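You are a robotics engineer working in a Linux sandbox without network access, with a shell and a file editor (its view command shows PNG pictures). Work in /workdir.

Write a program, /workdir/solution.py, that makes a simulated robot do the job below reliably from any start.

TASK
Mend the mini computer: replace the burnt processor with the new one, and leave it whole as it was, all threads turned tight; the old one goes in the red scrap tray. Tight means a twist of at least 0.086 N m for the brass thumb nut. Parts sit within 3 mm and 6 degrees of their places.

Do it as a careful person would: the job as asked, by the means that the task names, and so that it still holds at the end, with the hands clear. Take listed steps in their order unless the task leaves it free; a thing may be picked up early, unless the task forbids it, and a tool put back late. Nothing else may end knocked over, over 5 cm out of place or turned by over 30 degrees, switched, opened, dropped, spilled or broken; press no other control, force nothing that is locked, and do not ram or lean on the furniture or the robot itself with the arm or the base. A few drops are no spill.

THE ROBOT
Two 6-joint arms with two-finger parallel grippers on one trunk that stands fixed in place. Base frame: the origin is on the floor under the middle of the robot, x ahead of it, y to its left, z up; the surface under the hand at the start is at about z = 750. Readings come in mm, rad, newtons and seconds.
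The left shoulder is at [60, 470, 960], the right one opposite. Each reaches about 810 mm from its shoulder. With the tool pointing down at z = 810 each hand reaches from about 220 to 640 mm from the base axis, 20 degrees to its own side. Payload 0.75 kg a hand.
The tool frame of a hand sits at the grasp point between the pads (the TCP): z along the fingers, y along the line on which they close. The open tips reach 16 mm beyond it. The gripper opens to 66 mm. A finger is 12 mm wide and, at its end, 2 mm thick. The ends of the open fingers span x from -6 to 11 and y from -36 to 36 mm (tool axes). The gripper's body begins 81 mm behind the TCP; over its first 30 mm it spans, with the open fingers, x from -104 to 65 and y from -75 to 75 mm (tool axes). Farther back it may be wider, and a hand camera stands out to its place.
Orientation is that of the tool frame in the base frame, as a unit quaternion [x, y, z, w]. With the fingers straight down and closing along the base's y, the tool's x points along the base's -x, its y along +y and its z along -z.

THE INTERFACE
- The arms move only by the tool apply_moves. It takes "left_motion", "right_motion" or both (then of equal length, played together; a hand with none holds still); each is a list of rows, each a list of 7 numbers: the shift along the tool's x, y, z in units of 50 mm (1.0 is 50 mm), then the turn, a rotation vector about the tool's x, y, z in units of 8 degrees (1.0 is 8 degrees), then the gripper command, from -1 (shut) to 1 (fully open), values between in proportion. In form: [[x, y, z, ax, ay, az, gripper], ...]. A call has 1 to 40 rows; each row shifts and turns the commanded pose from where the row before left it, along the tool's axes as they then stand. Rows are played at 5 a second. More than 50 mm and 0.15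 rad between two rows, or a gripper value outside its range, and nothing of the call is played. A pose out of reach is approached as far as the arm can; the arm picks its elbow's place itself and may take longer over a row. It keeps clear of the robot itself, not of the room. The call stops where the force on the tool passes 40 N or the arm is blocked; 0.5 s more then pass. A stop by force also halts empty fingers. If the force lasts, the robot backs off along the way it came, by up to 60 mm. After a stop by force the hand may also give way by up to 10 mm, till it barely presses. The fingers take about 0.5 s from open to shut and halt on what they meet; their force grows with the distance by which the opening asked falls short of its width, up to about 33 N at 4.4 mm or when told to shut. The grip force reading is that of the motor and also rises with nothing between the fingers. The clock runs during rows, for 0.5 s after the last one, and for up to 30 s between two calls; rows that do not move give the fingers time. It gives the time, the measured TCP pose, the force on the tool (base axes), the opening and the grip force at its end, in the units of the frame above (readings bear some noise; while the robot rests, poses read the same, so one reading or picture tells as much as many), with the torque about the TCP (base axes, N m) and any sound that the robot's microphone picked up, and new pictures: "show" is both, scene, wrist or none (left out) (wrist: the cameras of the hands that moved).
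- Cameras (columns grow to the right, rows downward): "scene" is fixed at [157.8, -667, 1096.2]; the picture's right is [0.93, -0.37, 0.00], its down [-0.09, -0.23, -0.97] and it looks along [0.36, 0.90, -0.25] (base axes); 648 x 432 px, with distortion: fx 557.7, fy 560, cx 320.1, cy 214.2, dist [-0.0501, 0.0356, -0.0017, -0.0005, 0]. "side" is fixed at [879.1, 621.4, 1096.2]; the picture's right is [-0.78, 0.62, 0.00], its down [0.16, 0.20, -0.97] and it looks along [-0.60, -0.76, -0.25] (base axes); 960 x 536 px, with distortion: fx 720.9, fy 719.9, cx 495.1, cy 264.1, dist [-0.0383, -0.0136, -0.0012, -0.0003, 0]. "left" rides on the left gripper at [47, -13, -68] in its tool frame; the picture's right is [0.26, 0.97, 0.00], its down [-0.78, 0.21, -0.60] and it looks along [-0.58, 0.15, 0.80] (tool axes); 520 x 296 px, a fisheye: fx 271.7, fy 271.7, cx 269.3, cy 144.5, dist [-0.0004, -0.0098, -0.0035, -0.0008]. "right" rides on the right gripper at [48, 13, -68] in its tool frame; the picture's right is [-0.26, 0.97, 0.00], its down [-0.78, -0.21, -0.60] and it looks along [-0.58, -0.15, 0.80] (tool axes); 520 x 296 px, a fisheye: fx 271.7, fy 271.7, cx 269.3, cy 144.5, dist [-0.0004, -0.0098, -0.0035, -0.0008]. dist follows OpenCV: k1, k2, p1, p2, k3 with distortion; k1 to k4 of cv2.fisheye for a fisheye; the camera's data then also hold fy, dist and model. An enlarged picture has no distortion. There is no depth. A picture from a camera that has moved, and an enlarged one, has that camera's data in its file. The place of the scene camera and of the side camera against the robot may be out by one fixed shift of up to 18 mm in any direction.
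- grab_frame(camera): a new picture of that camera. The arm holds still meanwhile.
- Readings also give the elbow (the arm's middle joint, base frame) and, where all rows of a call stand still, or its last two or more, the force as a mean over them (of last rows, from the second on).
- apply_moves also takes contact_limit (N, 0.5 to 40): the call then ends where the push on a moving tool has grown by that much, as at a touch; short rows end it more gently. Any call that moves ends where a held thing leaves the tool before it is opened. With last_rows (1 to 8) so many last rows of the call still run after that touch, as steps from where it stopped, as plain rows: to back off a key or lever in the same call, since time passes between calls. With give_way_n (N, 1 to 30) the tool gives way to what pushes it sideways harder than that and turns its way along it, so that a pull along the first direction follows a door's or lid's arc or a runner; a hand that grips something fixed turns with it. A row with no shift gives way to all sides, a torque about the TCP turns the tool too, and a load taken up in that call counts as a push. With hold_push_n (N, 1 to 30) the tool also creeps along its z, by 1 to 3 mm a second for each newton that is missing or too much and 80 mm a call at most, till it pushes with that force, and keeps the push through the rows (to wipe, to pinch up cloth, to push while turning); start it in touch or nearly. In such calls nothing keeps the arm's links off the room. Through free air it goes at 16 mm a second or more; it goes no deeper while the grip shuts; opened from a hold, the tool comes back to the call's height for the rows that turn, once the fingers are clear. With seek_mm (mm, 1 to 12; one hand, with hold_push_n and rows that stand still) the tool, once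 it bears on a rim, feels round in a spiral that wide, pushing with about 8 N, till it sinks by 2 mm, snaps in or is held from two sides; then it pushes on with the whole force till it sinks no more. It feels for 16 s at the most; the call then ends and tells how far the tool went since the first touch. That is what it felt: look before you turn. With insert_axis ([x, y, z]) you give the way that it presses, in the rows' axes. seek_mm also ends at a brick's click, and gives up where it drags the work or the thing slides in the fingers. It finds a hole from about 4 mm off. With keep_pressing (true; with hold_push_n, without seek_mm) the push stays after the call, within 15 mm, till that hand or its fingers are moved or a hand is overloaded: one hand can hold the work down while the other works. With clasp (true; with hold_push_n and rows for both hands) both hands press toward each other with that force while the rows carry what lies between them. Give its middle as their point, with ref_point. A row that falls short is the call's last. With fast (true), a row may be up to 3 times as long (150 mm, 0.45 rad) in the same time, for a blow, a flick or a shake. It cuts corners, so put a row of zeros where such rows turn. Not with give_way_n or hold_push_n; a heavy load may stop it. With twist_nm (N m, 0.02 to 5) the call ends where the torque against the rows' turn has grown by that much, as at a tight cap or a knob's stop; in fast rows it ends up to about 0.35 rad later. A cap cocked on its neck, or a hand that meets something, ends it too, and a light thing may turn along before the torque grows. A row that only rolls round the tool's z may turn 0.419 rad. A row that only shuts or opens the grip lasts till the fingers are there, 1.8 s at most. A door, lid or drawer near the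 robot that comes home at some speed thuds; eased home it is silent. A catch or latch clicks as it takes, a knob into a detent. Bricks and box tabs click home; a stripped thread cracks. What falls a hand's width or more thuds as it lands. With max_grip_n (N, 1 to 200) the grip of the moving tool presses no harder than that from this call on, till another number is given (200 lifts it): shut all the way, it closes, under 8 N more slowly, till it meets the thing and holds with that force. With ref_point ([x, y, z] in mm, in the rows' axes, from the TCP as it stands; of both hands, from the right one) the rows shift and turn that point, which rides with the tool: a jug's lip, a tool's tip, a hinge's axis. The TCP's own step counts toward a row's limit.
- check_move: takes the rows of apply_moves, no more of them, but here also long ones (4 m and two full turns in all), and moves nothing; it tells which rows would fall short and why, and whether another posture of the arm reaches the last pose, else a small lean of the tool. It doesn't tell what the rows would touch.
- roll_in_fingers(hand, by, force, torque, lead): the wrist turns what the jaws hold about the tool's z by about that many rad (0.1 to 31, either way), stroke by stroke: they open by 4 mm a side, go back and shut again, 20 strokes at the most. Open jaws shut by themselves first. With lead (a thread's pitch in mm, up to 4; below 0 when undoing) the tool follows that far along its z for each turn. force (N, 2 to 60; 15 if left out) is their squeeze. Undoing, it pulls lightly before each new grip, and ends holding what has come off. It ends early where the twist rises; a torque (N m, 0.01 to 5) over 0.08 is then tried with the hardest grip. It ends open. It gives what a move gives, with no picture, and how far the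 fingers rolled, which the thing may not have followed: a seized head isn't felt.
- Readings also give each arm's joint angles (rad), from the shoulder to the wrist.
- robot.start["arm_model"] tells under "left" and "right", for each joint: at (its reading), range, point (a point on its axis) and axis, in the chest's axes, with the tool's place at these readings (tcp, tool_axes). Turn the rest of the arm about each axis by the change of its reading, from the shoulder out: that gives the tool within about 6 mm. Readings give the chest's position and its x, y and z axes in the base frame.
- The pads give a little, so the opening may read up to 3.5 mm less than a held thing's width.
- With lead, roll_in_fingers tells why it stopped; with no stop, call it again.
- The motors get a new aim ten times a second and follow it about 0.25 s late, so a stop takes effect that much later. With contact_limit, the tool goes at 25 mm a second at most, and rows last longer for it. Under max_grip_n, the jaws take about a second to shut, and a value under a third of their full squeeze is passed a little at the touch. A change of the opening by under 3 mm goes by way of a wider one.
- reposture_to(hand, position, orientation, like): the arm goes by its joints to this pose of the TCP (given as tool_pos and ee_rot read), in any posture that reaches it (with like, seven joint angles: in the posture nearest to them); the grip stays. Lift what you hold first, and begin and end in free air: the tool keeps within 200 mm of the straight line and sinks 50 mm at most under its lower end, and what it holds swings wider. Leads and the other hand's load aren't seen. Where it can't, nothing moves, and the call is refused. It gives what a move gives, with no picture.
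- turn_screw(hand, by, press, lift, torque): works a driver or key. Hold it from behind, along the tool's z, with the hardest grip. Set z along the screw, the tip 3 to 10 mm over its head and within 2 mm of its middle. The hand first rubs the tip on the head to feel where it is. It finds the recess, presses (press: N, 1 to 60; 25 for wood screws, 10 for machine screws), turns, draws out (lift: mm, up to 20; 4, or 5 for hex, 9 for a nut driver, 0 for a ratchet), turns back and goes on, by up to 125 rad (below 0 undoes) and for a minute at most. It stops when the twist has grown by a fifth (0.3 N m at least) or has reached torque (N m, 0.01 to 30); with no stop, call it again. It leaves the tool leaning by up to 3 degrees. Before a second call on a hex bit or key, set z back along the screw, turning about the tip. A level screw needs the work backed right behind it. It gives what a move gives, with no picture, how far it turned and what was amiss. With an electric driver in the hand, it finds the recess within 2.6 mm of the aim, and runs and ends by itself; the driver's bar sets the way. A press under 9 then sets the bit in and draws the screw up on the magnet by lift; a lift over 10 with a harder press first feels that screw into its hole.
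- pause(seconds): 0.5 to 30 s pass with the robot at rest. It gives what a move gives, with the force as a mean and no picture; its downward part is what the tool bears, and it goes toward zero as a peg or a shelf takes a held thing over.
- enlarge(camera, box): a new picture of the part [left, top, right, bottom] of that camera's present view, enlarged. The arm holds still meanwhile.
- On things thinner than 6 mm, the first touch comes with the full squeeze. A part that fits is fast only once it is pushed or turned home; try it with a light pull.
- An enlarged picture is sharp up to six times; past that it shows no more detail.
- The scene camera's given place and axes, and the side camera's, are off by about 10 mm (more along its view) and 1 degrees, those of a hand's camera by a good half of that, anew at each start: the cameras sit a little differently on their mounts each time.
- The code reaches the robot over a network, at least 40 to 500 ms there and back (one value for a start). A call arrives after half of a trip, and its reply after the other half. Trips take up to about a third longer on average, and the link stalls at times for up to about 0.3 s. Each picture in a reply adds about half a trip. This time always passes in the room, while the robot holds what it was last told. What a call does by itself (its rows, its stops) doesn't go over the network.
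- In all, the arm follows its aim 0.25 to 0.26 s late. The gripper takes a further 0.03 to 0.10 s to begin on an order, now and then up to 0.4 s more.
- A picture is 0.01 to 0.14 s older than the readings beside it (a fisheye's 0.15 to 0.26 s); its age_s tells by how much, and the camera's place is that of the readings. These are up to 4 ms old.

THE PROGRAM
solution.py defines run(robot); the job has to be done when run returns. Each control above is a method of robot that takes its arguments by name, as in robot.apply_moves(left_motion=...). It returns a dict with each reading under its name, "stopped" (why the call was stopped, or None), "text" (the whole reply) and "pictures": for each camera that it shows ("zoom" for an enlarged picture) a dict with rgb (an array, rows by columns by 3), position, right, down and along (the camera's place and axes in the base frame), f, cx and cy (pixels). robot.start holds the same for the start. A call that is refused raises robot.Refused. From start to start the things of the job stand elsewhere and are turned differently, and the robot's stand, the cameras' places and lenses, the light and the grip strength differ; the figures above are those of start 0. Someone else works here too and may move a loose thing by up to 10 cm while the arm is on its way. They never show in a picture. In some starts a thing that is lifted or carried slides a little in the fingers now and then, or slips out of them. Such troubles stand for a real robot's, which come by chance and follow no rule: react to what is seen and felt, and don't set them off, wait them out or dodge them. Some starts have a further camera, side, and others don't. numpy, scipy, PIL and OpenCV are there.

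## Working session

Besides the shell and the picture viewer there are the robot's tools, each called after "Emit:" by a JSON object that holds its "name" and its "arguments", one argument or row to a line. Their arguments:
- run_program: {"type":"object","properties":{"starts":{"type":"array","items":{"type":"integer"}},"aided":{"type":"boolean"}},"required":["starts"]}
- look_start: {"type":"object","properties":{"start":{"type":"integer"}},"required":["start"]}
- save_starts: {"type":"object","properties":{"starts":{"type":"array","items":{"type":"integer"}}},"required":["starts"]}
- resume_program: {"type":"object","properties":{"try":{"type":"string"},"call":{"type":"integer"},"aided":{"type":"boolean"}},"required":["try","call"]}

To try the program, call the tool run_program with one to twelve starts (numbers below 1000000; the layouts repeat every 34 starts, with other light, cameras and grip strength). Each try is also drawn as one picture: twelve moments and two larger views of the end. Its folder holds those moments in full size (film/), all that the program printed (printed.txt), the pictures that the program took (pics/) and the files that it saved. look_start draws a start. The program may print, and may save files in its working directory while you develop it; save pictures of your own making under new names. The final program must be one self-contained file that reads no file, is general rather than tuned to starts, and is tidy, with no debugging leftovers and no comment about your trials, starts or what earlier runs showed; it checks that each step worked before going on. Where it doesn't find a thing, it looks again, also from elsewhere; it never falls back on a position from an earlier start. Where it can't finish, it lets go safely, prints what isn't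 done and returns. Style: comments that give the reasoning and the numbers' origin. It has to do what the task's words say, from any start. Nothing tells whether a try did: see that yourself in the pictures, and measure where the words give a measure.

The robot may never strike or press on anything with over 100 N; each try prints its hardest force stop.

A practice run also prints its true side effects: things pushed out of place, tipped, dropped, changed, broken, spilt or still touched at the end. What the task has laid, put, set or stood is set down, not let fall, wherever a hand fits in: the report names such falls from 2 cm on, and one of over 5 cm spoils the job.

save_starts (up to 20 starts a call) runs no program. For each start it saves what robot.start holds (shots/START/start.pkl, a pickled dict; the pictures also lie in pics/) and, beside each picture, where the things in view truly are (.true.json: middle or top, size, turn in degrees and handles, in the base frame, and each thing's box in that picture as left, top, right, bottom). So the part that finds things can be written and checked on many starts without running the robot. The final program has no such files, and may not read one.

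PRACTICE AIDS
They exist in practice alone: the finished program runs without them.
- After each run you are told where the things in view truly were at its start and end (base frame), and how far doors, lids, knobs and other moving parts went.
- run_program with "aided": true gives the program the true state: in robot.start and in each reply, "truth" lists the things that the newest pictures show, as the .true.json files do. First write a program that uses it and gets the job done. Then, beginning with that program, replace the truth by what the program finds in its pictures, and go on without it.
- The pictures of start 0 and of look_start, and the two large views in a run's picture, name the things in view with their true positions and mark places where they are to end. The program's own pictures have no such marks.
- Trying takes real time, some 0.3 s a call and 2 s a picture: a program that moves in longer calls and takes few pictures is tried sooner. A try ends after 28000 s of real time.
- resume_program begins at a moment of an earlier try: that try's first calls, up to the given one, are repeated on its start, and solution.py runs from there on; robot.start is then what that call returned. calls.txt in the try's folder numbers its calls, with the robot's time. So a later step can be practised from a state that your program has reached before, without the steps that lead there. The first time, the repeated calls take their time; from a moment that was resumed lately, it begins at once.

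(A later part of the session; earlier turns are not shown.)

Emit:
{"name": "run_program", "arguments": {
  "starts": [136,137,138,139,140,141,142,143,144,145,146,147],
  "aided": true
}}

```text
start 136: the program ran to its end; ended at 772 s after 487 calls; force stops 0; side effects: none; picture: runs/032_start136/film.png
truly, at the start (base frame, mm): opened mini computer middle [471.0, 51.0, 787.0], turned -78.0 degrees; new processor middle [424.0, 281.0, 764.0], turned -105.0 degrees; finned heat sink middle [471.0, 51.0, 786.0], turned -78.0 degrees; blue clamp bar middle [471.0, 51.0, 800.0], turned -78.0 degrees; fan bracket middle [471.0, 51.0, 814.0], turned -78.0 degrees; red scrap tray top [515.0, -160.0, 754.0], turned -90.0 degrees; chip rest middle [424.0, 281.0, 756.0], turned -105.0 degrees; red scrap tray middle [515.0, -160.0, 761.0], turned -90.0 degrees; microfibre cloth middle [713.0, 138.0, 753.0]; kitchen scale tare button middle [684.0, -190.0, 769.0], slid to -0.0 (shut 0.0, open 2.0)
truly, at the end (base frame, mm): opened mini computer middle [421.0, 110.0, 787.0], turned -78.0 degrees; new processor middle [424.0, 281.0, 764.0], turned -105.0 degrees; finned heat sink middle [421.0, 110.0, 786.0], turned -78.0 degrees; blue clamp bar middle [420.0, 111.0, 800.0], turned -78.0 degrees; brass thumb nut middle [354.0, 237.0, 756.0], turned 128.0 degrees; brass thumb nut middle [372.0, 343.0, 759.0], turned -113.0 degrees; fan bracket middle [443.0, 404.0, 757.0], turned -10.0 degrees; red scrap tray top [515.0, -160.0, 754.0], turned -90.0 degrees; chip rest middle [424.0, 281.0, 756.0], turned -105.0 degrees; laptop bottom cover middle [710.0, 443.0, 752.0], turned -95.0 degrees; red scrap tray middle [515.0, -160.0, 761.0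], turned -90.0 degrees; microfibre cloth middle [713.0, 138.0, 753.0]
truly, parts that move: kitchen scale tare button slides from 0 (shut) to 2 (open) mm: -0 at the start, -0 to -0 on the way, -0 at the end; drives drawer slides from 0 (shut) to 380 (open) mm: 0 at the start, 0 to 0 on the way, 0 at the end
done
sim 81.4 pics 25 real 205 cpu 14 MB 241
tak:fan br1 put:fan br0 tak:fan br1 tak:nut01 tak:nut11FAILED sim 771.9 MB 333

start 137: the program ran to its end; ended at 475 s after 259 calls; force stops 0; side effects: none; picture: runs/032_start137/film.png
truly, at the start (base frame, mm): opened mini computer middle [419.0, -42.0, 787.0], turned -133.0 degrees; new processor middle [385.0, 161.0, 764.0], turned -116.0 degrees; finned heat sink middle [419.0, -42.0, 786.0], turned -133.0 degrees; blue clamp bar middle [419.0, -42.0, 800.0], turned -133.0 degrees; fan bracket middle [419.0, -42.0, 814.0], turned -133.0 degrees; red scrap tray top [465.0, -260.0, 754.0], turned -90.0 degrees; red scrap tray middle [465.0, -260.0, 761.0], turned -90.0 degrees; chip rest middle [385.0, 161.0, 756.0], turned -116.0 degrees; kitchen scale tare button middle [634.0, -290.0, 769.0], slid to -0.0 (shut 0.0, open 2.0); kitchen scale middle [720.0, -235.0, 759.0], turned -90.0 degrees
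truly, at the end (base frame, mm): opened mini computer middle [387.0, 11.0, 787.0], turned -149.0 degrees; new processor middle [356.0, 185.0, 764.0], turned -44.0 degrees; finned heat sink middle [387.0, 11.0, 786.0], turned -149.0 degrees; blue clamp bar middle [387.0, 11.0, 800.0], turned -149.0 degrees; brass thumb nut middle [426.0, 35.0, 809.0], turned -149.0 degrees; brass thumb nut middle [347.0, -12.0, 809.0], turned -149.0 degrees; fan bracket middle [400.0, 64.0, 795.0], turned -149.0 degrees; red scrap tray top [465.0, -260.0, 754.0], turned -90.0 degrees; chip rest middle [356.0, 185.0, 756.0], turned -44.0 degrees; red scrap tray middle [465.0, -260.0, 761.0], turned -90.0 degrees; microfibre cloth middle [663.0, 38.0, 753.0]; kitchen scale tare button middle [634.0, -290.0, 769.0], slid to -0.0 (shut 0.0, open 2.0); laptop bottom cover middle [660.0, 343.0, 752.0], turned -95.0 degrees
truly, parts that move: kitchen scale tare button slides from 0 (shut) to 2 (open) mm: -0 at the start, -0 to -0 on the way, -0 at the end
done
sim 129.6 pics 30 real 309 cpu 15 MB 250
tak:fan br0 put:fan br1 tak:fan br1FAILED sim 473.9 MB 334

start 138: the program ran to its end; ended at 1198 s after 808 calls; force stops 0; side effects: none; picture: runs/032_start138/film.png
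truly, at the start (base frame, mm): opened mini computer middle [469.0, 30.0, 787.0], turned -108.0 degrees; new processor middle [400.0, 189.0, 764.0], turned -74.0 degrees; finned heat sink middle [469.0, 30.0, 786.0], turned -108.0 degrees; blue clamp bar middle [469.0, 30.0, 800.0], turned -108.0 degrees; brass thumb nut middle [483.0, 74.0, 809.0], turned -108.0 degrees; brass thumb nut middle [455.0, -14.0, 809.0], turned -108.0 degrees; fan bracket middle [469.0, 30.0, 814.0], turned -108.0 degrees; red scrap tray top [465.0, -210.0, 754.0], turned -90.0 degrees; chip rest middle [400.0, 189.0, 756.0], turned -74.0 degrees; red scrap tray middle [465.0, -210.0, 761.0], turned -90.0 degrees; microfibre cloth middle [663.0, 88.0, 753.0]; laptop bottom cover middle [660.0, 393.0, 752.0], turned -95.0 degrees
truly, at the end (base frame, mm): opened mini computer middle [408.0, 60.0, 787.0], turned -141.0 degrees; new processor middle [408.0, 60.0, 773.0], turned -141.0 degrees; finned heat sink middle [408.0, 60.0, 786.0], turned -141.0 degrees; blue clamp bar middle [408.0, 59.0, 800.0], turned -141.0 degrees; brass thumb nut middle [325.0, 147.0, 756.0], turned -71.0 degrees; brass thumb nut middle [517.0, 154.0, 756.0], turned 14.0 degrees; fan bracket middle [391.0, 318.0, 757.0], turned -24.0 degrees; burnt processor middle [501.0, 271.0, 752.0], turned 156.0 degrees; red scrap tray top [465.0, -210.0, 754.0], turned -90.0 degrees; chip rest middle [399.0, 189.0, 756.0], turned -74.0 degrees; microfibre cloth middle [663.0, 88.0, 753.0]; red scrap tray middle [465.0, -210.0, 761.0], turned -90.0 degrees; kitchen scale tare button middle [634.0, -240.0, 769.0], slid to -0.0 (shut 0.0, open 2.0); kitchen scale middle [720.0, -185.0, 759.0], turned -90.0 degrees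; steel screw dish middle [800.0, 150.0, 765.0], turned -90.0 degrees; laptop bottom cover middle [660.0, 393.0, 752.0], turned -95.0 degrees
truly, parts that move: kitchen scale tare button slides from 0 (shut) to 2 (open) mm: -0 at the start, -0 to -0 on the way, -0 at the end; cables drawer slides from 0 (shut) to 380 (open) mm: 0 at the start, 0 to 0 on the way, 0 at the end; drives drawer slides from 0 (shut) to 380 (open) mm: 0 at the start, 0 to 0 on the way, 0 at the end
done
sim 58.9 pics 20 real 148 cpu 10 MB 244
tak:fan br1 put:fan br1 tak:fan br1 tak:nut01 tak:nut11 tak:clamp 1 tak:heat s1 not:burnt 0 tak:burnt 1 put:new pr1 put:heat s1 put:clamp 1 sim 1197.9 MB 341

start 139: the program ran to its end; ended at 1274 s after 736 calls; force stops 0; side effects: none; picture: runs/032_start139/film.png
truly, at the start (base frame, mm): opened mini computer middle [452.0, 75.0, 787.0], turned -149.0 degrees; new processor middle [406.0, 260.0, 764.0], turned -79.0 degrees; finned heat sink middle [452.0, 75.0, 786.0], turned -149.0 degrees; blue clamp bar middle [452.0, 75.0, 800.0], turned -149.0 degrees; brass thumb nut middle [492.0, 99.0, 809.0], turned -149.0 degrees; brass thumb nut middle [413.0, 51.0, 809.0], turned -149.0 degrees; fan bracket middle [452.0, 75.0, 814.0], turned -149.0 degrees; red scrap tray top [465.0, -160.0, 754.0], turned -90.0 degrees; red scrap tray middle [465.0, -160.0, 761.0], turned -90.0 degrees; chip rest middle [406.0, 260.0, 756.0], turned -79.0 degrees; kitchen scale tare button middle [634.0, -190.0, 769.0], slid to -0.0 (shut 0.0, open 2.0); microfibre cloth middle [663.0, 138.0, 753.0]
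truly, at the end (base frame, mm): opened mini computer middle [443.0, 83.0, 787.0], turned -150.0 degrees; new processor middle [443.0, 83.0, 773.0], turned -150.0 degrees; finned heat sink middle [324.0, -12.0, 761.0], turned 99.0 degrees; blue clamp bar middle [508.0, 265.0, 753.0], turned 136.0 degrees; brass thumb nut middle [358.0, 177.0, 756.0], turned -17.0 degrees; brass thumb nut middle [335.0, 256.0, 756.0], turned -124.0 degrees; fan bracket middle [389.0, 383.0, 757.0], turned 166.0 degrees; burnt processor middle [315.0, 201.0, 752.0], turned 134.0 degrees; red scrap tray top [465.0, -160.0, 754.0], turned -90.0 degrees; chip rest middle [406.0, 260.0, 756.0], turned -79.0 degrees; microfibre cloth middle [663.0, 138.0, 753.0]; red scrap tray middle [465.0, -160.0, 761.0], turned -90.0 degrees; tools drawer middle [494.0, 10.0, 587.0], slid to 0.0 (shut 0.0, open 380.0); kitchen scale tare button middle [634.0, -190.0, 769.0], slid to -0.0 (shut 0.0, open 2.0); kitchen scale middle [720.0, -135.0, 759.0], turned -90.0 degrees; steel screw dish middle [800.0, 200.0, 765.0], turned -90.0 degrees
truly, parts that move: kitchen scale tare button slides from 0 (shut) to 2 (open) mm: -0 at the start, -0 to -0 on the way, -0 at the end; tools drawer slides from 0 (shut) to 380 (open) mm: 0 at the start, 0 to 0 on the way, 0 at the end
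done
sim 48.2 pics 17 real 114 cpu 9 MB 238
tak:fan br1 put:fan br1 tak:fan br1 tak:nut01 tak:nut11 tak:clamp 1 tak:heat s1 not:burnt 0 tak:burnt 1 put:new pr1 sim 1273.3 MB 347

start 140: the program ran to its end; ended at 1228 s after 730 calls; force stops 1, the hardest at 40 N; side effects: mc case is still touched; picture: runs/032_start140/film.png
truly, at the start (base frame, mm): opened mini computer middle [425.0, 152.0, 787.0], turned -79.0 degrees; new processor middle [322.0, 311.0, 764.0], turned -119.0 degrees; finned heat sink middle [425.0, 152.0, 786.0], turned -79.0 degrees; blue clamp bar middle [425.0, 152.0, 800.0], turned -79.0 degrees; fan bracket middle [425.0, 152.0, 814.0], turned -79.0 degrees; red scrap tray top [415.0, -60.0, 754.0], turned -90.0 degrees; red scrap tray middle [415.0, -60.0, 761.0], turned -90.0 degrees; chip rest middle [322.0, 311.0, 756.0], turned -119.0 degrees; kitchen scale tare button middle [584.0, -90.0, 769.0], slid to -0.0 (shut 0.0, open 2.0); kitchen scale middle [670.0, -35.0, 759.0], turned -90.0 degrees; microfibre cloth middle [613.0, 238.0, 753.0]
truly, at the end (base frame, mm): opened mini computer middle [373.0, 179.0, 787.0], turned -89.0 degrees; new processor middle [368.0, 289.0, 752.0], turned -119.0 degrees; finned heat sink middle [338.0, 463.0, 761.0], turned -41.0 degrees; blue clamp bar middle [319.0, -13.0, 753.0], turned -82.0 degrees; brass thumb nut middle [396.0, 305.0, 756.0], turned 8.0 degrees; fan bracket middle [438.0, 373.0, 757.0], turned -35.0 degrees; burnt processor middle [281.0, 250.0, 752.0], turned -13.0 degrees; red scrap tray top [415.0, -60.0, 754.0], turned -90.0 degrees; red scrap tray middle [415.0, -60.0, 761.0], turned -90.0 degrees; chip rest middle [321.0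, 311.0, 756.0], turned -119.0 degrees; tools drawer middle [444.0, 110.0, 587.0], slid to 0.0 (shut 0.0, open 380.0); microfibre cloth middle [613.0, 238.0, 753.0]; kitchen scale tare button middle [584.0, -90.0, 769.0], slid to -0.0 (shut 0.0, open 2.0); cables drawer middle [444.0, 110.0, 497.0], slid to 0.0 (shut 0.0, open 380.0); kitchen scale middle [670.0, -35.0, 759.0], turned -90.0 degrees; steel screw dish middle [750.0, 300.0, 765.0], turned -90.0 degrees
truly, parts that move: kitchen scale tare button slides from 0 (shut) to 2 (open) mm: -0 at the start, -0 to -0 on the way, -0 at the end; fume fan switch slides from 0 (shut) to 12 (open) mm: 0 at the start, 0 to 0 on the way, 0 at the end; fume fan rotor turns from 0 (shut) to 360 (open) degrees: -0 at the start, -0 to -0 on the way, -0 at the end; tools drawer slides from 0 (shut) to 380 (open) mm: 0 at the start, 0 to 0 on the way, 0 at the end; cables drawer slides from 0 (shut) to 380 (open) mm: 0 at the start, 0 to 0 on the way, 0 at the end
done
sim 54.9 pics 21 real 133 cpu 10 MB 226
tak:fan br1 put:fan br1 tak:fan br1 tak:nut01 tak:nut11 tak:clamp 0 tak:heat s1 not:burnt 0 tak:burnt 1 put:new pr1FAILED sim 1227.9 MB 363

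start 141: the program ran to its end; ended at 907 s after 495 calls; force stops 0; side effects: none; picture: runs/032_start141/film.png
truly, at the start (base frame, mm): opened mini computer middle [451.0, 179.0, 787.0], turned -99.0 degrees; new processor middle [391.0, 360.0, 764.0], turned -91.0 degrees; finned heat sink middle [451.0, 179.0, 786.0], turned -99.0 degrees; blue clamp bar middle [451.0, 179.0, 800.0], turned -99.0 degrees; fan bracket middle [451.0, 179.0, 814.0], turned -99.0 degrees; red scrap tray top [465.0, -60.0, 754.0], turned -90.0 degrees; red scrap tray middle [465.0, -60.0, 761.0], turned -90.0 degrees; chip rest middle [391.0, 360.0, 756.0], turned -91.0 degrees; kitchen scale tare button middle [634.0, -90.0, 769.0], slid to -0.0 (shut 0.0, open 2.0); kitchen scale middle [720.0, -35.0, 759.0], turned -90.0 degrees; microfibre cloth middle [663.0, 238.0, 753.0]
truly, at the end (base frame, mm): opened mini computer middle [445.0, 184.0, 787.0], turned -98.0 degrees; new processor middle [391.0, 360.0, 764.0], turned -91.0 degrees; finned heat sink middle [445.0, 184.0, 786.0], turned -97.0 degrees; blue clamp bar middle [446.0, 184.0, 800.0], turned -97.0 degrees; brass thumb nut middle [329.0, 291.0, 756.0], turned 17.0 degrees; fan bracket middle [420.0, 484.0, 757.0], turned 7.0 degrees; red scrap tray top [465.0, -60.0, 754.0], turned -90.0 degrees; kitchen scale tare button middle [634.0, -90.0, 769.0], slid to -0.0 (shut 0.0, open 2.0); red scrap tray middle [465.0, -60.0, 761.0], turned -90.0 degrees; kitchen scale middle [720.0, -35.0, 759.0], turned -90.0 degrees; microfibre cloth middle [663.0, 238.0, 753.0]; tools drawer middle [494.0, 110.0, 587.0], slid to 0.0 (shut 0.0, open 380.0); fume fan switch middle [891.0, 125.0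, 765.0], slid to 0.0 (shut 0.0, open 12.0); fume fan rotor middle [926.0, 160.0, 847.0], turned to -0.0 degrees (shut 0.0, open 360.0); steel screw dish middle [800.0, 300.0, 765.0], turned -90.0 degrees; fume fan middle [930.0, 160.0, 836.0], turned -90.0 degrees
truly, parts that move: kitchen scale tare button slides from 0 (shut) to 2 (open) mm: -0 at the start, -0 to -0 on the way, -0 at the end; fume fan switch slides from 0 (shut) to 12 (open) mm: 0 at the start, 0 to 0 on the way, 0 at the end; fume fan rotor turns from 0 (shut) to 360 (open) degrees: -0 at the start, -0 to -0 on the way, -0 at the end; tools drawer slides from 0 (shut) to 380 (open) mm: 0 at the start, 0 to 0 on the way, 0 at the end; cables drawer slides from 0 (shut) to 380 (open) mm: 0 at the start, 0 to 0 on the way, 0 at the end
done
sim 54.3 pics 20 real 137 cpu 10 MB 227
tak:fan br1 put:fan br0 tak:fan br1 tak:nut01 tak:nut11FAILED sim 907.1 MB 359

start 142: the program ran to its end; ended at 1475 s after 797 calls; force stops 0; side effects: none; picture: runs/032_start142/film.png
truly, at the start (base frame, mm): opened mini computer middle [441.0, 93.0, 787.0], turned -103.0 degrees; new processor middle [391.0, 302.0, 764.0], turned -92.0 degrees; finned heat sink middle [441.0, 93.0, 786.0], turned -103.0 degrees; blue clamp bar middle [441.0, 93.0, 800.0], turned -103.0 degrees; fan bracket middle [441.0, 93.0, 814.0], turned -103.0 degrees; red scrap tray top [465.0, -110.0, 754.0], turned -90.0 degrees; red scrap tray middle [465.0, -110.0, 761.0], turned -90.0 degrees; chip rest middle [391.0, 302.0, 756.0], turned -92.0 degrees; kitchen scale tare button middle [634.0, -140.0, 769.0], slid to -0.0 (shut 0.0, open 2.0)
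truly, at the end (base frame, mm): opened mini computer middle [438.0, 99.0, 787.0], turned -101.0 degrees; new processor middle [438.0, 99.0, 773.0], turned -101.0 degrees; finned heat sink middle [438.0, 99.0, 786.0], turned -101.0 degrees; blue clamp bar middle [438.0, 98.0, 802.0], turned -101.0 degrees; brass thumb nut middle [446.0, 144.0, 809.0], turned -77.0 degrees; brass thumb nut middle [329.0, 166.0, 756.0], turned 12.0 degrees; fan bracket middle [386.0, 427.0, 757.0], turned 174.0 degrees; burnt processor middle [410.0, 227.0, 752.0], turned -95.0 degrees; red scrap tray top [465.0, -110.0, 754.0], turned -90.0 degrees; chip rest middle [391.0, 302.0, 756.0], turned -92.0 degrees; microfibre cloth middle [663.0, 188.0, 753.0]; red scrap tray middle [465.0, -110.0, 761.0], turned -90.0 degrees; kitchen scale tare button middle [634.0, -140.0, 769.0], slid to -0.0 (shut 0.0, open 2.0); cables drawer middle [494.0, 60.0, 497.0], slid to 0.0 (shut 0.0, open 380.0); kitchen scale middle [720.0, -85.0, 759.0], turned -90.0 degrees; steel screw dish middle [800.0, 250.0, 765.0], turned -90.0 degrees
truly, parts that move: kitchen scale tare button slides from 0 (shut) to 2 (open) mm: -0 at the start, -0 to -0 on the way, -0 at the end; fume fan rotor turns from 0 (shut) to 360 (open) degrees: -0 at the start, -0 to -0 on the way, -0 at the end; fume fan switch slides from 0 (shut) to 12 (open) mm: 0 at the start, 0 to 0 on the way, 0 at the end; cables drawer slides from 0 (shut) to 380 (open) mm: 0 at the start, 0 to 0 on the way, 0 at the end
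done
sim 55.6 pics 18 real 121 cpu 9 MB 233
tak:fan br1 put:fan br0 tak:fan br1 tak:nut01 tak:nut11 tak:clamp 1 tak:heat s1 not:burnt 0 tak:burnt 0 put:new pr1 put:heat s0 put:clamp 1 put:nut01 sim 1474.5 MB 394

start 143: the program ran to its end; ended at 1340 s after 850 calls; force stops 2, the hardest at 46 N; side effects: mc case is still touched; picture: runs/032_start143/film.png
truly, at the start (base frame, mm): opened mini computer middle [461.0, 72.0, 787.0], turned -98.0 degrees; new processor middle [492.0, 271.0, 764.0], turned -58.0 degrees; finned heat sink middle [461.0, 72.0, 786.0], turned -98.0 degrees; blue clamp bar middle [461.0, 72.0, 800.0], turned -98.0 degrees; fan bracket middle [461.0, 72.0, 814.0], turned -98.0 degrees; red scrap tray top [515.0, -160.0, 754.0], turned -90.0 degrees; red scrap tray middle [515.0, -160.0, 761.0], turned -90.0 degrees; chip rest middle [492.0, 271.0, 756.0], turned -58.0 degrees; kitchen scale tare button middle [684.0, -190.0, 769.0], slid to -0.0 (shut 0.0, open 2.0)
truly, at the end (base frame, mm): opened mini computer middle [431.0, 87.0, 787.0], turned -99.0 degrees; new processor middle [502.0, 205.0, 752.0], turned 157.0 degrees; finned heat sink middle [564.0, 220.0, 761.0], turned -46.0 degrees; blue clamp bar middle [354.0, 259.0, 753.0], turned -94.0 degrees; brass thumb nut middle [404.0, 250.0, 756.0], turned 2.0 degrees; brass thumb nut middle [423.0, 297.0, 756.0], turned -152.0 degrees; fan bracket middle [435.0, 374.0, 757.0], turned 6.0 degrees; burnt processor middle [559.0, 325.0, 752.0], turned -16.0 degrees; red scrap tray top [515.0, -160.0, 754.0], turned -90.0 degrees; chip rest middle [492.0, 271.0, 756.0], turned -58.0 degrees; tools drawer middle [544.0, 10.0, 587.0], slid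 to 0.0 (shut 0.0, open 380.0); microfibre cloth middle [713.0, 138.0, 753.0]; red scrap tray middle [515.0, -160.0, 761.0], turned -90.0 degrees; cables drawer middle [544.0, 10.0, 497.0], slid to 0.0 (shut 0.0, open 380.0); kitchen scale tare button middle [684.0, -190.0, 769.0], slid to -0.0 (shut 0.0, open 2.0); kitchen scale middle [770.0, -135.0, 759.0], turned -90.0 degrees
truly, parts that move: kitchen scale tare button slides from 0 (shut) to 2 (open) mm: -0 at the start, -0 to -0 on the way, -0 at the end; tools drawer slides from 0 (shut) to 380 (open) mm: 0 at the start, 0 to 0 on the way, 0 at the end; cables drawer slides from 0 (shut) to 380 (open) mm: 0 at the start, 0 to 0 on the way, 0 at the end; drives drawer slides from 0 (shut) to 380 (open) mm: 0 at the start, 0 to 0 on the way, 0 at the end; fume fan switch slides from 0 (shut) to 12 (open) mm: 0 at the start, 0 to 0 on the way, 0 at the end
done
sim 62.3 pics 20 real 151 cpu 10 MB 241
tak:fan br1 put:fan br1 tak:fan br1 tak:nut01 tak:nut11 tak:clamp 1 tak:heat s1 not:burnt 0 tak:burnt 1 put:new pr1FAILED sim 1339.5 MB 366

start 144: the program ran to its end; ended at 1354 s after 858 calls; force stops 0; side effects: none; picture: runs/032_start144/film.png
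truly, at the start (base frame, mm): opened mini computer middle [459.0, -49.0, 787.0], turned -64.0 degrees; new processor middle [451.0, 173.0, 764.0], turned -83.0 degrees; finned heat sink middle [459.0, -49.0, 786.0], turned -64.0 degrees; blue clamp bar middle [459.0, -49.0, 800.0], turned -64.0 degrees; fan bracket middle [459.0, -49.0, 814.0], turned -64.0 degrees; red scrap tray top [515.0, -260.0, 754.0], turned -90.0 degrees; chip rest middle [451.0, 173.0, 756.0], turned -83.0 degrees; red scrap tray middle [515.0, -260.0, 761.0], turned -90.0 degrees; kitchen scale tare button middle [684.0, -290.0, 769.0], slid to -0.0 (shut 0.0, open 2.0)
truly, at the end (base frame, mm): opened mini computer middle [425.0, 86.0, 787.0], turned -93.0 degrees; new processor middle [404.0, 232.0, 755.0], turned 169.0 degrees; finned heat sink middle [367.0, 402.0, 761.0], turned -10.0 degrees; blue clamp bar middle [525.0, 282.0, 753.0], turned -21.0 degrees; brass thumb nut middle [485.0, 237.0, 756.0], turned -134.0 degrees; brass thumb nut middle [532.0, 220.0, 756.0], turned 153.0 degrees; fan bracket middle [489.0, 368.0, 757.0], turned -12.0 degrees; red scrap tray top [515.0, -260.0, 754.0], turned -90.0 degrees; chip rest middle [417.0, 269.0, 756.0], turned -119.0 degrees; microfibre cloth middle [713.0, 38.0, 753.0]; tools drawer middle [544.0, -90.0, 587.0], slid to 0.0 (shut 0.0, open 380.0); red scrap tray middle [515.0, -260.0, 761.0], turned -90.0 degrees; laptop bottom cover middle [710.0, 343.0, 752.0], turned -95.0 degrees; cables drawer middle [544.0, -90.0, 497.0], slid to 0.0 (shut 0.0, open 380.0); steel screw dish middle [850.0, 100.0, 765.0], turned -90.0 degrees; kitchen scale tare button middle [684.0, -290.0, 769.0], slid to -0.0 (shut 0.0, open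 2.0)
truly, parts that move: kitchen scale tare button slides from 0 (shut) to 2 (open) mm: -0 at the start, -0 to -0 on the way, -0 at the end; tools drawer slides from 0 (shut) to 380 (open) mm: 0 at the start, 0 to 0 on the way, 0 at the end; cables drawer slides from 0 (shut) to 380 (open) mm: 0 at the start, 0 to 0 on the way, 0 at the end; drives drawer slides from 0 (shut) to 380 (open) mm: 0 at the start, 0 to 0 on the way, 0 at the end; orange screwdriver's swivel cap turns from 0 (shut) to 360 (open) degrees: 0 at the start, 0 to 0 on the way, 0 at the end
done
sim 109.7 pics 30 real 261 cpu 16 MB 250
tak:fan br0 put:fan br0 tak:fan br1 tak:nut01 tak:nut11 tak:clamp 1 tak:heat s1 not:burnt 0 tak:burnt 1 put:new pr1FAILED sim 1353.5 MB 358

start 145: the program ran to its end; ended at 1278 s after 732 calls; force stops 0; side effects: none; picture: runs/032_start145/film.png
truly, at the start (base frame, mm): opened mini computer middle [329.0, 122.0, 787.0], turned -91.0 degrees; new processor middle [470.0, 255.0, 764.0], turned -84.0 degrees; finned heat sink middle [329.0, 122.0, 786.0], turned -91.0 degrees; blue clamp bar middle [329.0, 122.0, 800.0], turned -91.0 degrees; fan bracket middle [329.0, 122.0, 814.0], turned -91.0 degrees; red scrap tray top [415.0, -110.0, 754.0], turned -90.0 degrees; red scrap tray middle [415.0, -110.0, 761.0], turned -90.0 degrees; chip rest middle [470.0, 255.0, 756.0], turned -84.0 degrees; kitchen scale tare button middle [584.0, -140.0, 769.0], slid to -0.0 (shut 0.0, open 2.0); kitchen scale middle [670.0, -85.0, 759.0], turned -90.0 degrees; microfibre cloth middle [613.0, 188.0, 753.0]
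truly, at the end (base frame, mm): opened mini computer middle [326.0, 125.0, 787.0], turned -91.0 degrees; new processor middle [327.0, 125.0, 773.0], turned -91.0 degrees; finned heat sink middle [327.0, 124.0, 786.0], turned -91.0 degrees; blue clamp bar middle [327.0, 124.0, 800.0], turned -91.0 degrees; brass thumb nut middle [298.0, 261.0, 756.0], turned 66.0 degrees; brass thumb nut middle [449.0, 159.0, 756.0], turned 24.0 degrees; fan bracket middle [327.0, 321.0, 757.0], turned -28.0 degrees; burnt processor middle [471.0, 94.0, 752.0], turned -43.0 degrees; red scrap tray top [415.0, -110.0, 754.0], turned -90.0 degrees; chip rest middle [470.0, 255.0, 756.0], turned -84.0 degrees; red scrap tray middle [415.0, -110.0, 761.0], turned -90.0 degrees; tools drawer middle [444.0, 60.0, 587.0], slid to 0.0 (shut 0.0, open 380.0); microfibre cloth middle [610.0, 187.0, 753.0]; cables drawer middle [444.0, 60.0, 497.0], slid to 0.0 (shut 0.0, open 380.0); kitchen scale tare button middle [584.0, -140.0, 769.0], slid to -0.0 (shut 0.0, open 2.0); kitchen scale middle [670.0, -85.0, 759.0], turned -90.0 degrees
truly, parts that move: kitchen scale tare button slides from 0 (shut) to 2 (open) mm: -0 at the start, -0 to -0 on the way, -0 at the end; tools drawer slides from 0 (shut) to 380 (open) mm: 0 at the start, 0 to 0 on the way, 0 at the end; fume fan switch slides from 0 (shut) to 12 (open) mm: 0 at the start, 0 to 0 on the way, 0 at the end; fume fan rotor turns from 0 (shut) to 360 (open) degrees: -0 at the start, -0 to -0 on the way, -0 at the end; cables drawer slides from 0 (shut) to 380 (open) mm: 0 at the start, 0 to 0 on the way, 0 at the end
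done
sim 49.2 pics 16 real 111 cpu 8 MB 201
tak:fan br1 put:fan br1 tak:fan br1 tak:nut01 tak:nut11 tak:clamp 1 tak:heat s1 not:burnt 0 tak:burnt 1 put:new pr1 put:heat s1 put:clamp 1 sim 1277.7 MB 340

start 146: the program ran to its end; ended at 956 s after 677 calls; force stops 8, the hardest at 50 N; side effects: mc burnt is still touched; picture: runs/032_start146/film.png
truly, at the start (base frame, mm): opened mini computer middle [333.0, 13.0, 787.0], turned -91.0 degrees; new processor middle [381.0, 189.0, 764.0], turned -109.0 degrees; finned heat sink middle [333.0, 13.0, 786.0], turned -91.0 degrees; blue clamp bar middle [333.0, 13.0, 800.0], turned -91.0 degrees; fan bracket middle [333.0, 13.0, 814.0], turned -91.0 degrees; red scrap tray top [396.0, -162.0, 754.0], turned -174.0 degrees; red scrap tray middle [396.0, -162.0, 761.0], turned -174.0 degrees; chip rest middle [381.0, 189.0, 756.0], turned -109.0 degrees; kitchen scale tare button middle [584.0, -290.0, 769.0], slid to -0.0 (shut 0.0, open 2.0); kitchen scale middle [670.0, -235.0, 759.0], turned -90.0 degrees; microfibre cloth middle [613.0, 38.0, 753.0]
truly, at the end (base frame, mm): opened mini computer middle [321.0, 30.0, 787.0], turned -98.0 degrees; new processor middle [381.0, 189.0, 764.0], turned -109.0 degrees; finned heat sink middle [454.0, 244.0, 761.0], turned -30.0 degrees; blue clamp bar middle [464.0, 126.0, 753.0], turned -101.0 degrees; brass thumb nut middle [296.0, 178.0, 756.0], turned -49.0 degrees; brass thumb nut middle [330.0, 216.0, 756.0], turned 138.0 degrees; fan bracket middle [330.0, 293.0, 757.0], turned -12.0 degrees; burnt processor middle [345.0, 380.0, 753.0], turned 72.0 degrees; red scrap tray top [396.0, -162.0, 754.0], turned -174.0 degrees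; chip rest middle [381.0, 189.0, 756.0], turned -109.0 degrees; laptop bottom cover middle [610.0, 343.0, 752.0], turned -95.0 degrees; kitchen scale tare button middle [584.0, -290.0, 769.0], slid to -0.0 (shut 0.0, open 2.0); red scrap tray middle [396.0, -162.0, 761.0], turned -174.0 degrees; bit holder cover middle [759.0, 423.0, 794.0], turned -90.0 degrees; orange screwdriver middle [678.0, 630.0, 758.0], turned -7.0 degrees; loose rubber foot middle [716.0, 605.0, 753.0], turned 10.0 degrees
truly, parts that move: kitchen scale tare button slides from 0 (shut) to 2 (open) mm: -0 at the start, -0 to -0 on the way, -0 at the end; orange screwdriver's swivel cap turns from 0 (shut) to 360 (open) degrees: 0 at the start, 0 to 0 on the way, 0 at the end; fume fan rotor turns from 0 (shut) to 360 (open) degrees: -0 at the start, -0 to -0 on the way, -0 at the end
done
sim 58.7 pics 19 real 146 cpu 10 MB 253
tak:fan br1 put:fan br1 tak:fan br1 tak:nut01 tak:nut11 tak:clamp 1 tak:heat s1 not:burnt 0 tak:burnt 1FAILED sim 955.9 MB 346

start 147: the program ran to its end; ended at 1258 s after 753 calls; force stops 0; side effects: none; picture: runs/032_start147/film.png
truly, at the start (base frame, mm): opened mini computer middle [430.0, 44.0, 787.0], turned -79.0 degrees; new processor middle [453.0, 221.0, 764.0], turned -105.0 degrees; finned heat sink middle [430.0, 44.0, 786.0], turned -79.0 degrees; blue clamp bar middle [430.0, 44.0, 800.0], turned -79.0 degrees; fan bracket middle [430.0, 44.0, 814.0], turned -79.0 degrees; red scrap tray top [515.0, -210.0, 754.0], turned -90.0 degrees; chip rest middle [453.0, 221.0, 756.0], turned -105.0 degrees; red scrap tray middle [515.0, -210.0, 761.0], turned -90.0 degrees
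truly, at the end (base frame, mm): opened mini computer middle [392.0, 83.0, 787.0], turned -89.0 degrees; new processor middle [392.0, 83.0, 773.0], turned -89.0 degrees; finned heat sink middle [391.0, 84.0, 786.0], turned 91.0 degrees; blue clamp bar middle [550.0, 216.0, 753.0], turned -68.0 degrees; brass thumb nut middle [513.0, 153.0, 756.0], turned 177.0 degrees; brass thumb nut middle [378.0, 249.0, 756.0], turned -38.0 degrees; fan bracket middle [432.0, 345.0, 757.0], turned -19.0 degrees; burnt processor middle [392.0, 288.0, 752.0], turned -108.0 degrees; red scrap tray top [515.0, -210.0, 754.0], turned -90.0 degrees; chip rest middle [453.0, 221.0, 756.0], turned -105.0 degrees; red scrap tray middle [515.0, -210.0, 761.0], turned -90.0 degrees; microfibre cloth middle [713.0, 88.0, 753.0]; kitchen scale tare button middle [684.0, -240.0, 769.0], slid to -0.0 (shut 0.0, open 2.0); laptop bottom cover middle [710.0, 393.0, 752.0], turned -95.0 degrees
truly, parts that move: kitchen scale tare button slides from 0 (shut) to 2 (open) mm: -0 at the start, -0 to -0 on the way, -0 at the end; orange screwdriver's swivel cap turns from 0 (shut) to 360 (open) degrees: 0 at the start, 0 to 0 on the way, 0 at the end
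done
sim 71.0 pics 20 real 162 cpu 11 MB 245
tak:fan br1 put:fan br0 tak:fan br1 tak:nut01 tak:nut11 tak:clamp 1 tak:heat s1 not:burnt 0 tak:burnt 1 put:new pr1 put:heat s1 sim 1257.2 MB 362
```

```bash
cd /workdir; grep -h "^ *SEEK" runs/032_*/log.txt | awk '{for(i=1;i<=NF;i++) if($i=="ok"||$i=="LOST"||$i=="WRONG") c[$i]++} END{for(k in c) print k,c[k]}'; for d in runs/032_*; do echo "== $d"; grep -n "SEEK" $d/log.txt | grep -v "rounds 2 ok" | sed 's/  */ /g; s/array//g' | cut -c1-150; grep "PRINT Setback" $d/log.txt | grep -v "on purpose" | sed 's/ *PRINT Setback: //; s/the left arm was stopped: stopped in row [0-9]* (left hand)://; s/; the commanded.*//' | cut -c1-70 | uniq -c | tr -s ' ' | tr '\n' '|'; echo; done
```

```text
WRONG 4
ok 89
LOST 1
== runs/032_start136
 1 a thumb nut isn't seen where it should be.| 1 the left arm can't reach the place for a thumb nut.| 2 the left arm was stopped: out of reach.| 1 the left arm can't reach [366. 349. 787.].| 3 the left arm was stopped: out of reach.| 1 the left arm can't reach [367. 347. 788.].|
== runs/032_start137
 1 the held thing left the tool| 9 the left hand can't get at the fan bracket.|
== runs/032_start138
 2 the held thing left the tool| 1 the fingers didn't close on the burnt processor.|
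== runs/032_start139
 2 the held thing left the tool|
== runs/032_start140
934: SEEK new processor rounds 5 WRONG true (([-127., -19., 2.]), 180) err (([ 105.1, -127.3, 35.1]), -67)
 1 the held thing left the tool| 1 the fingers didn't close on the burnt processor.| 4 the new processor isn't seen where it should be.| 1 the force on the tool passed its limit at 40 N (the readings are from| 4 the fingers didn't close on the new processor.|
== runs/032_start141
732: SEEK nut1 rounds 21 LOST true (([40., 23., 24.]), 90) err False
 1 the left hand can't get at the fan bracket.| 1 the fan bracket isn't seen where it should be.| 1 a thumb nut is nowhere to be seen.|
== runs/032_start142
861: SEEK new processor rounds 11 ok true (([-126., -41., 7.]), 0) err (([ 0.7, -0.2, 0.1]), 0)
1083: SEEK nut0 rounds 4 ok true (([-148., 1., 6.]), 0) err (([2. , 0.2, 1.2]), 2)

== runs/032_start143
988: SEEK new processor rounds 6 WRONG true (([-128., 25., 2.]), 180) err (([ 12.2, -104.3, 13.3]), -86)
 1 the fingers didn't close on the thumb nut.| 1 the left arm can't reach [494. 129. 798.].| 1 the fingers didn't close on the new processor.| 1 the fingers didn't get down beside the new processor.| 1 the fingers didn't close on the new processor.| 2 the fingers didn't get down beside the new processor.| 1 the new processor isn't seen where it should be.| 1 the fingers didn't close on the new processor.| 1 the new processor isn't seen where it should be.|
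== runs/032_start144
956: SEEK new processor rounds 3 WRONG true (([-143., -24., 5.]), 173) err (([ 72.7, -168.9, 34.2]), -58)
1304: SEEK new processor rounds 5 WRONG true (([-145., -29., 5.]), 173) err (([ 78.1, -172.8, 31.6]), -60)
 1 a thumb nut isn't seen where it should be.| 1 the held thing left the tool| 1 the fingers didn't close on the new processor.| 1 the new processor isn't seen where it should be.| 4 the fingers didn't close on the new processor.| 1 the fingers didn't get down beside the new processor.| 1 the held thing left the tool| 1 the left arm was stopped: out of reach.|
== runs/032_start145

== runs/032_start146
 1 the held thing left the tool| 1 the fingers didn't get down beside a thumb nut.| 1 the held thing left the tool| 1 the force on the tool passed its limit at 50 N (the readings are from| 1 the force on the tool passed its limit at 42 N (the readings are from| 1 the force on the tool passed its limit at 47 N (the readings are from| 1 the force on the tool passed its limit at 46 N (the readings are from| 1 the force on the tool passed its limit at 42 N (the readings are from| 1 the force on the tool passed its limit at 43 N (the readings are from| 1 the force on the tool passed its limit at 45 N (the readings are from| 1 the force on the tool passed its limit at 48 N (the readings are from|
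== runs/032_start147
1032: SEEK heat sink rounds 3 ok true (([-127., -13., 11.]), 0) err (([-0.2, 0. , 0.3]), 0)
 1 the left arm can't reach the place for the new processor.| 1 the heat sink doesn't go all the way down.|
```

```bash
cd /workdir; wc -l src/*.py dev/*.py; ls runs | tail -20
```

```text
   336 src/a_geometry.py
   281 src/b_fit.py
   182 src/c_models.py
   270 src/d_arm.py
   242 src/e_things.py
   307 src/f_looking.py
   165 src/g_planning.py
   281 src/h_handling.py
   251 src/i_job.py
     3 dev/build.py
    21 dev/dl.py
    72 dev/drops.py
    69 dev/dry.py
     6 dev/ed.py
    43 dev/geomfit.py
    78 dev/lib.py
    20 dev/m0.py
    14 dev/mont.py
    18 dev/plot.py
    15 dev/reach.py
    29 dev/top.py
    29 dev/v.py
   164 dev/x.py
  2896 total
031_start27
031_start3
031_start31
031_start4
031_start5
031_start6
031_start8
031_start9
032_start136
032_start137
032_start138
032_start139
032_start140
032_start141
032_start142
032_start143
032_start144
032_start145
032_start146
032_start147
```

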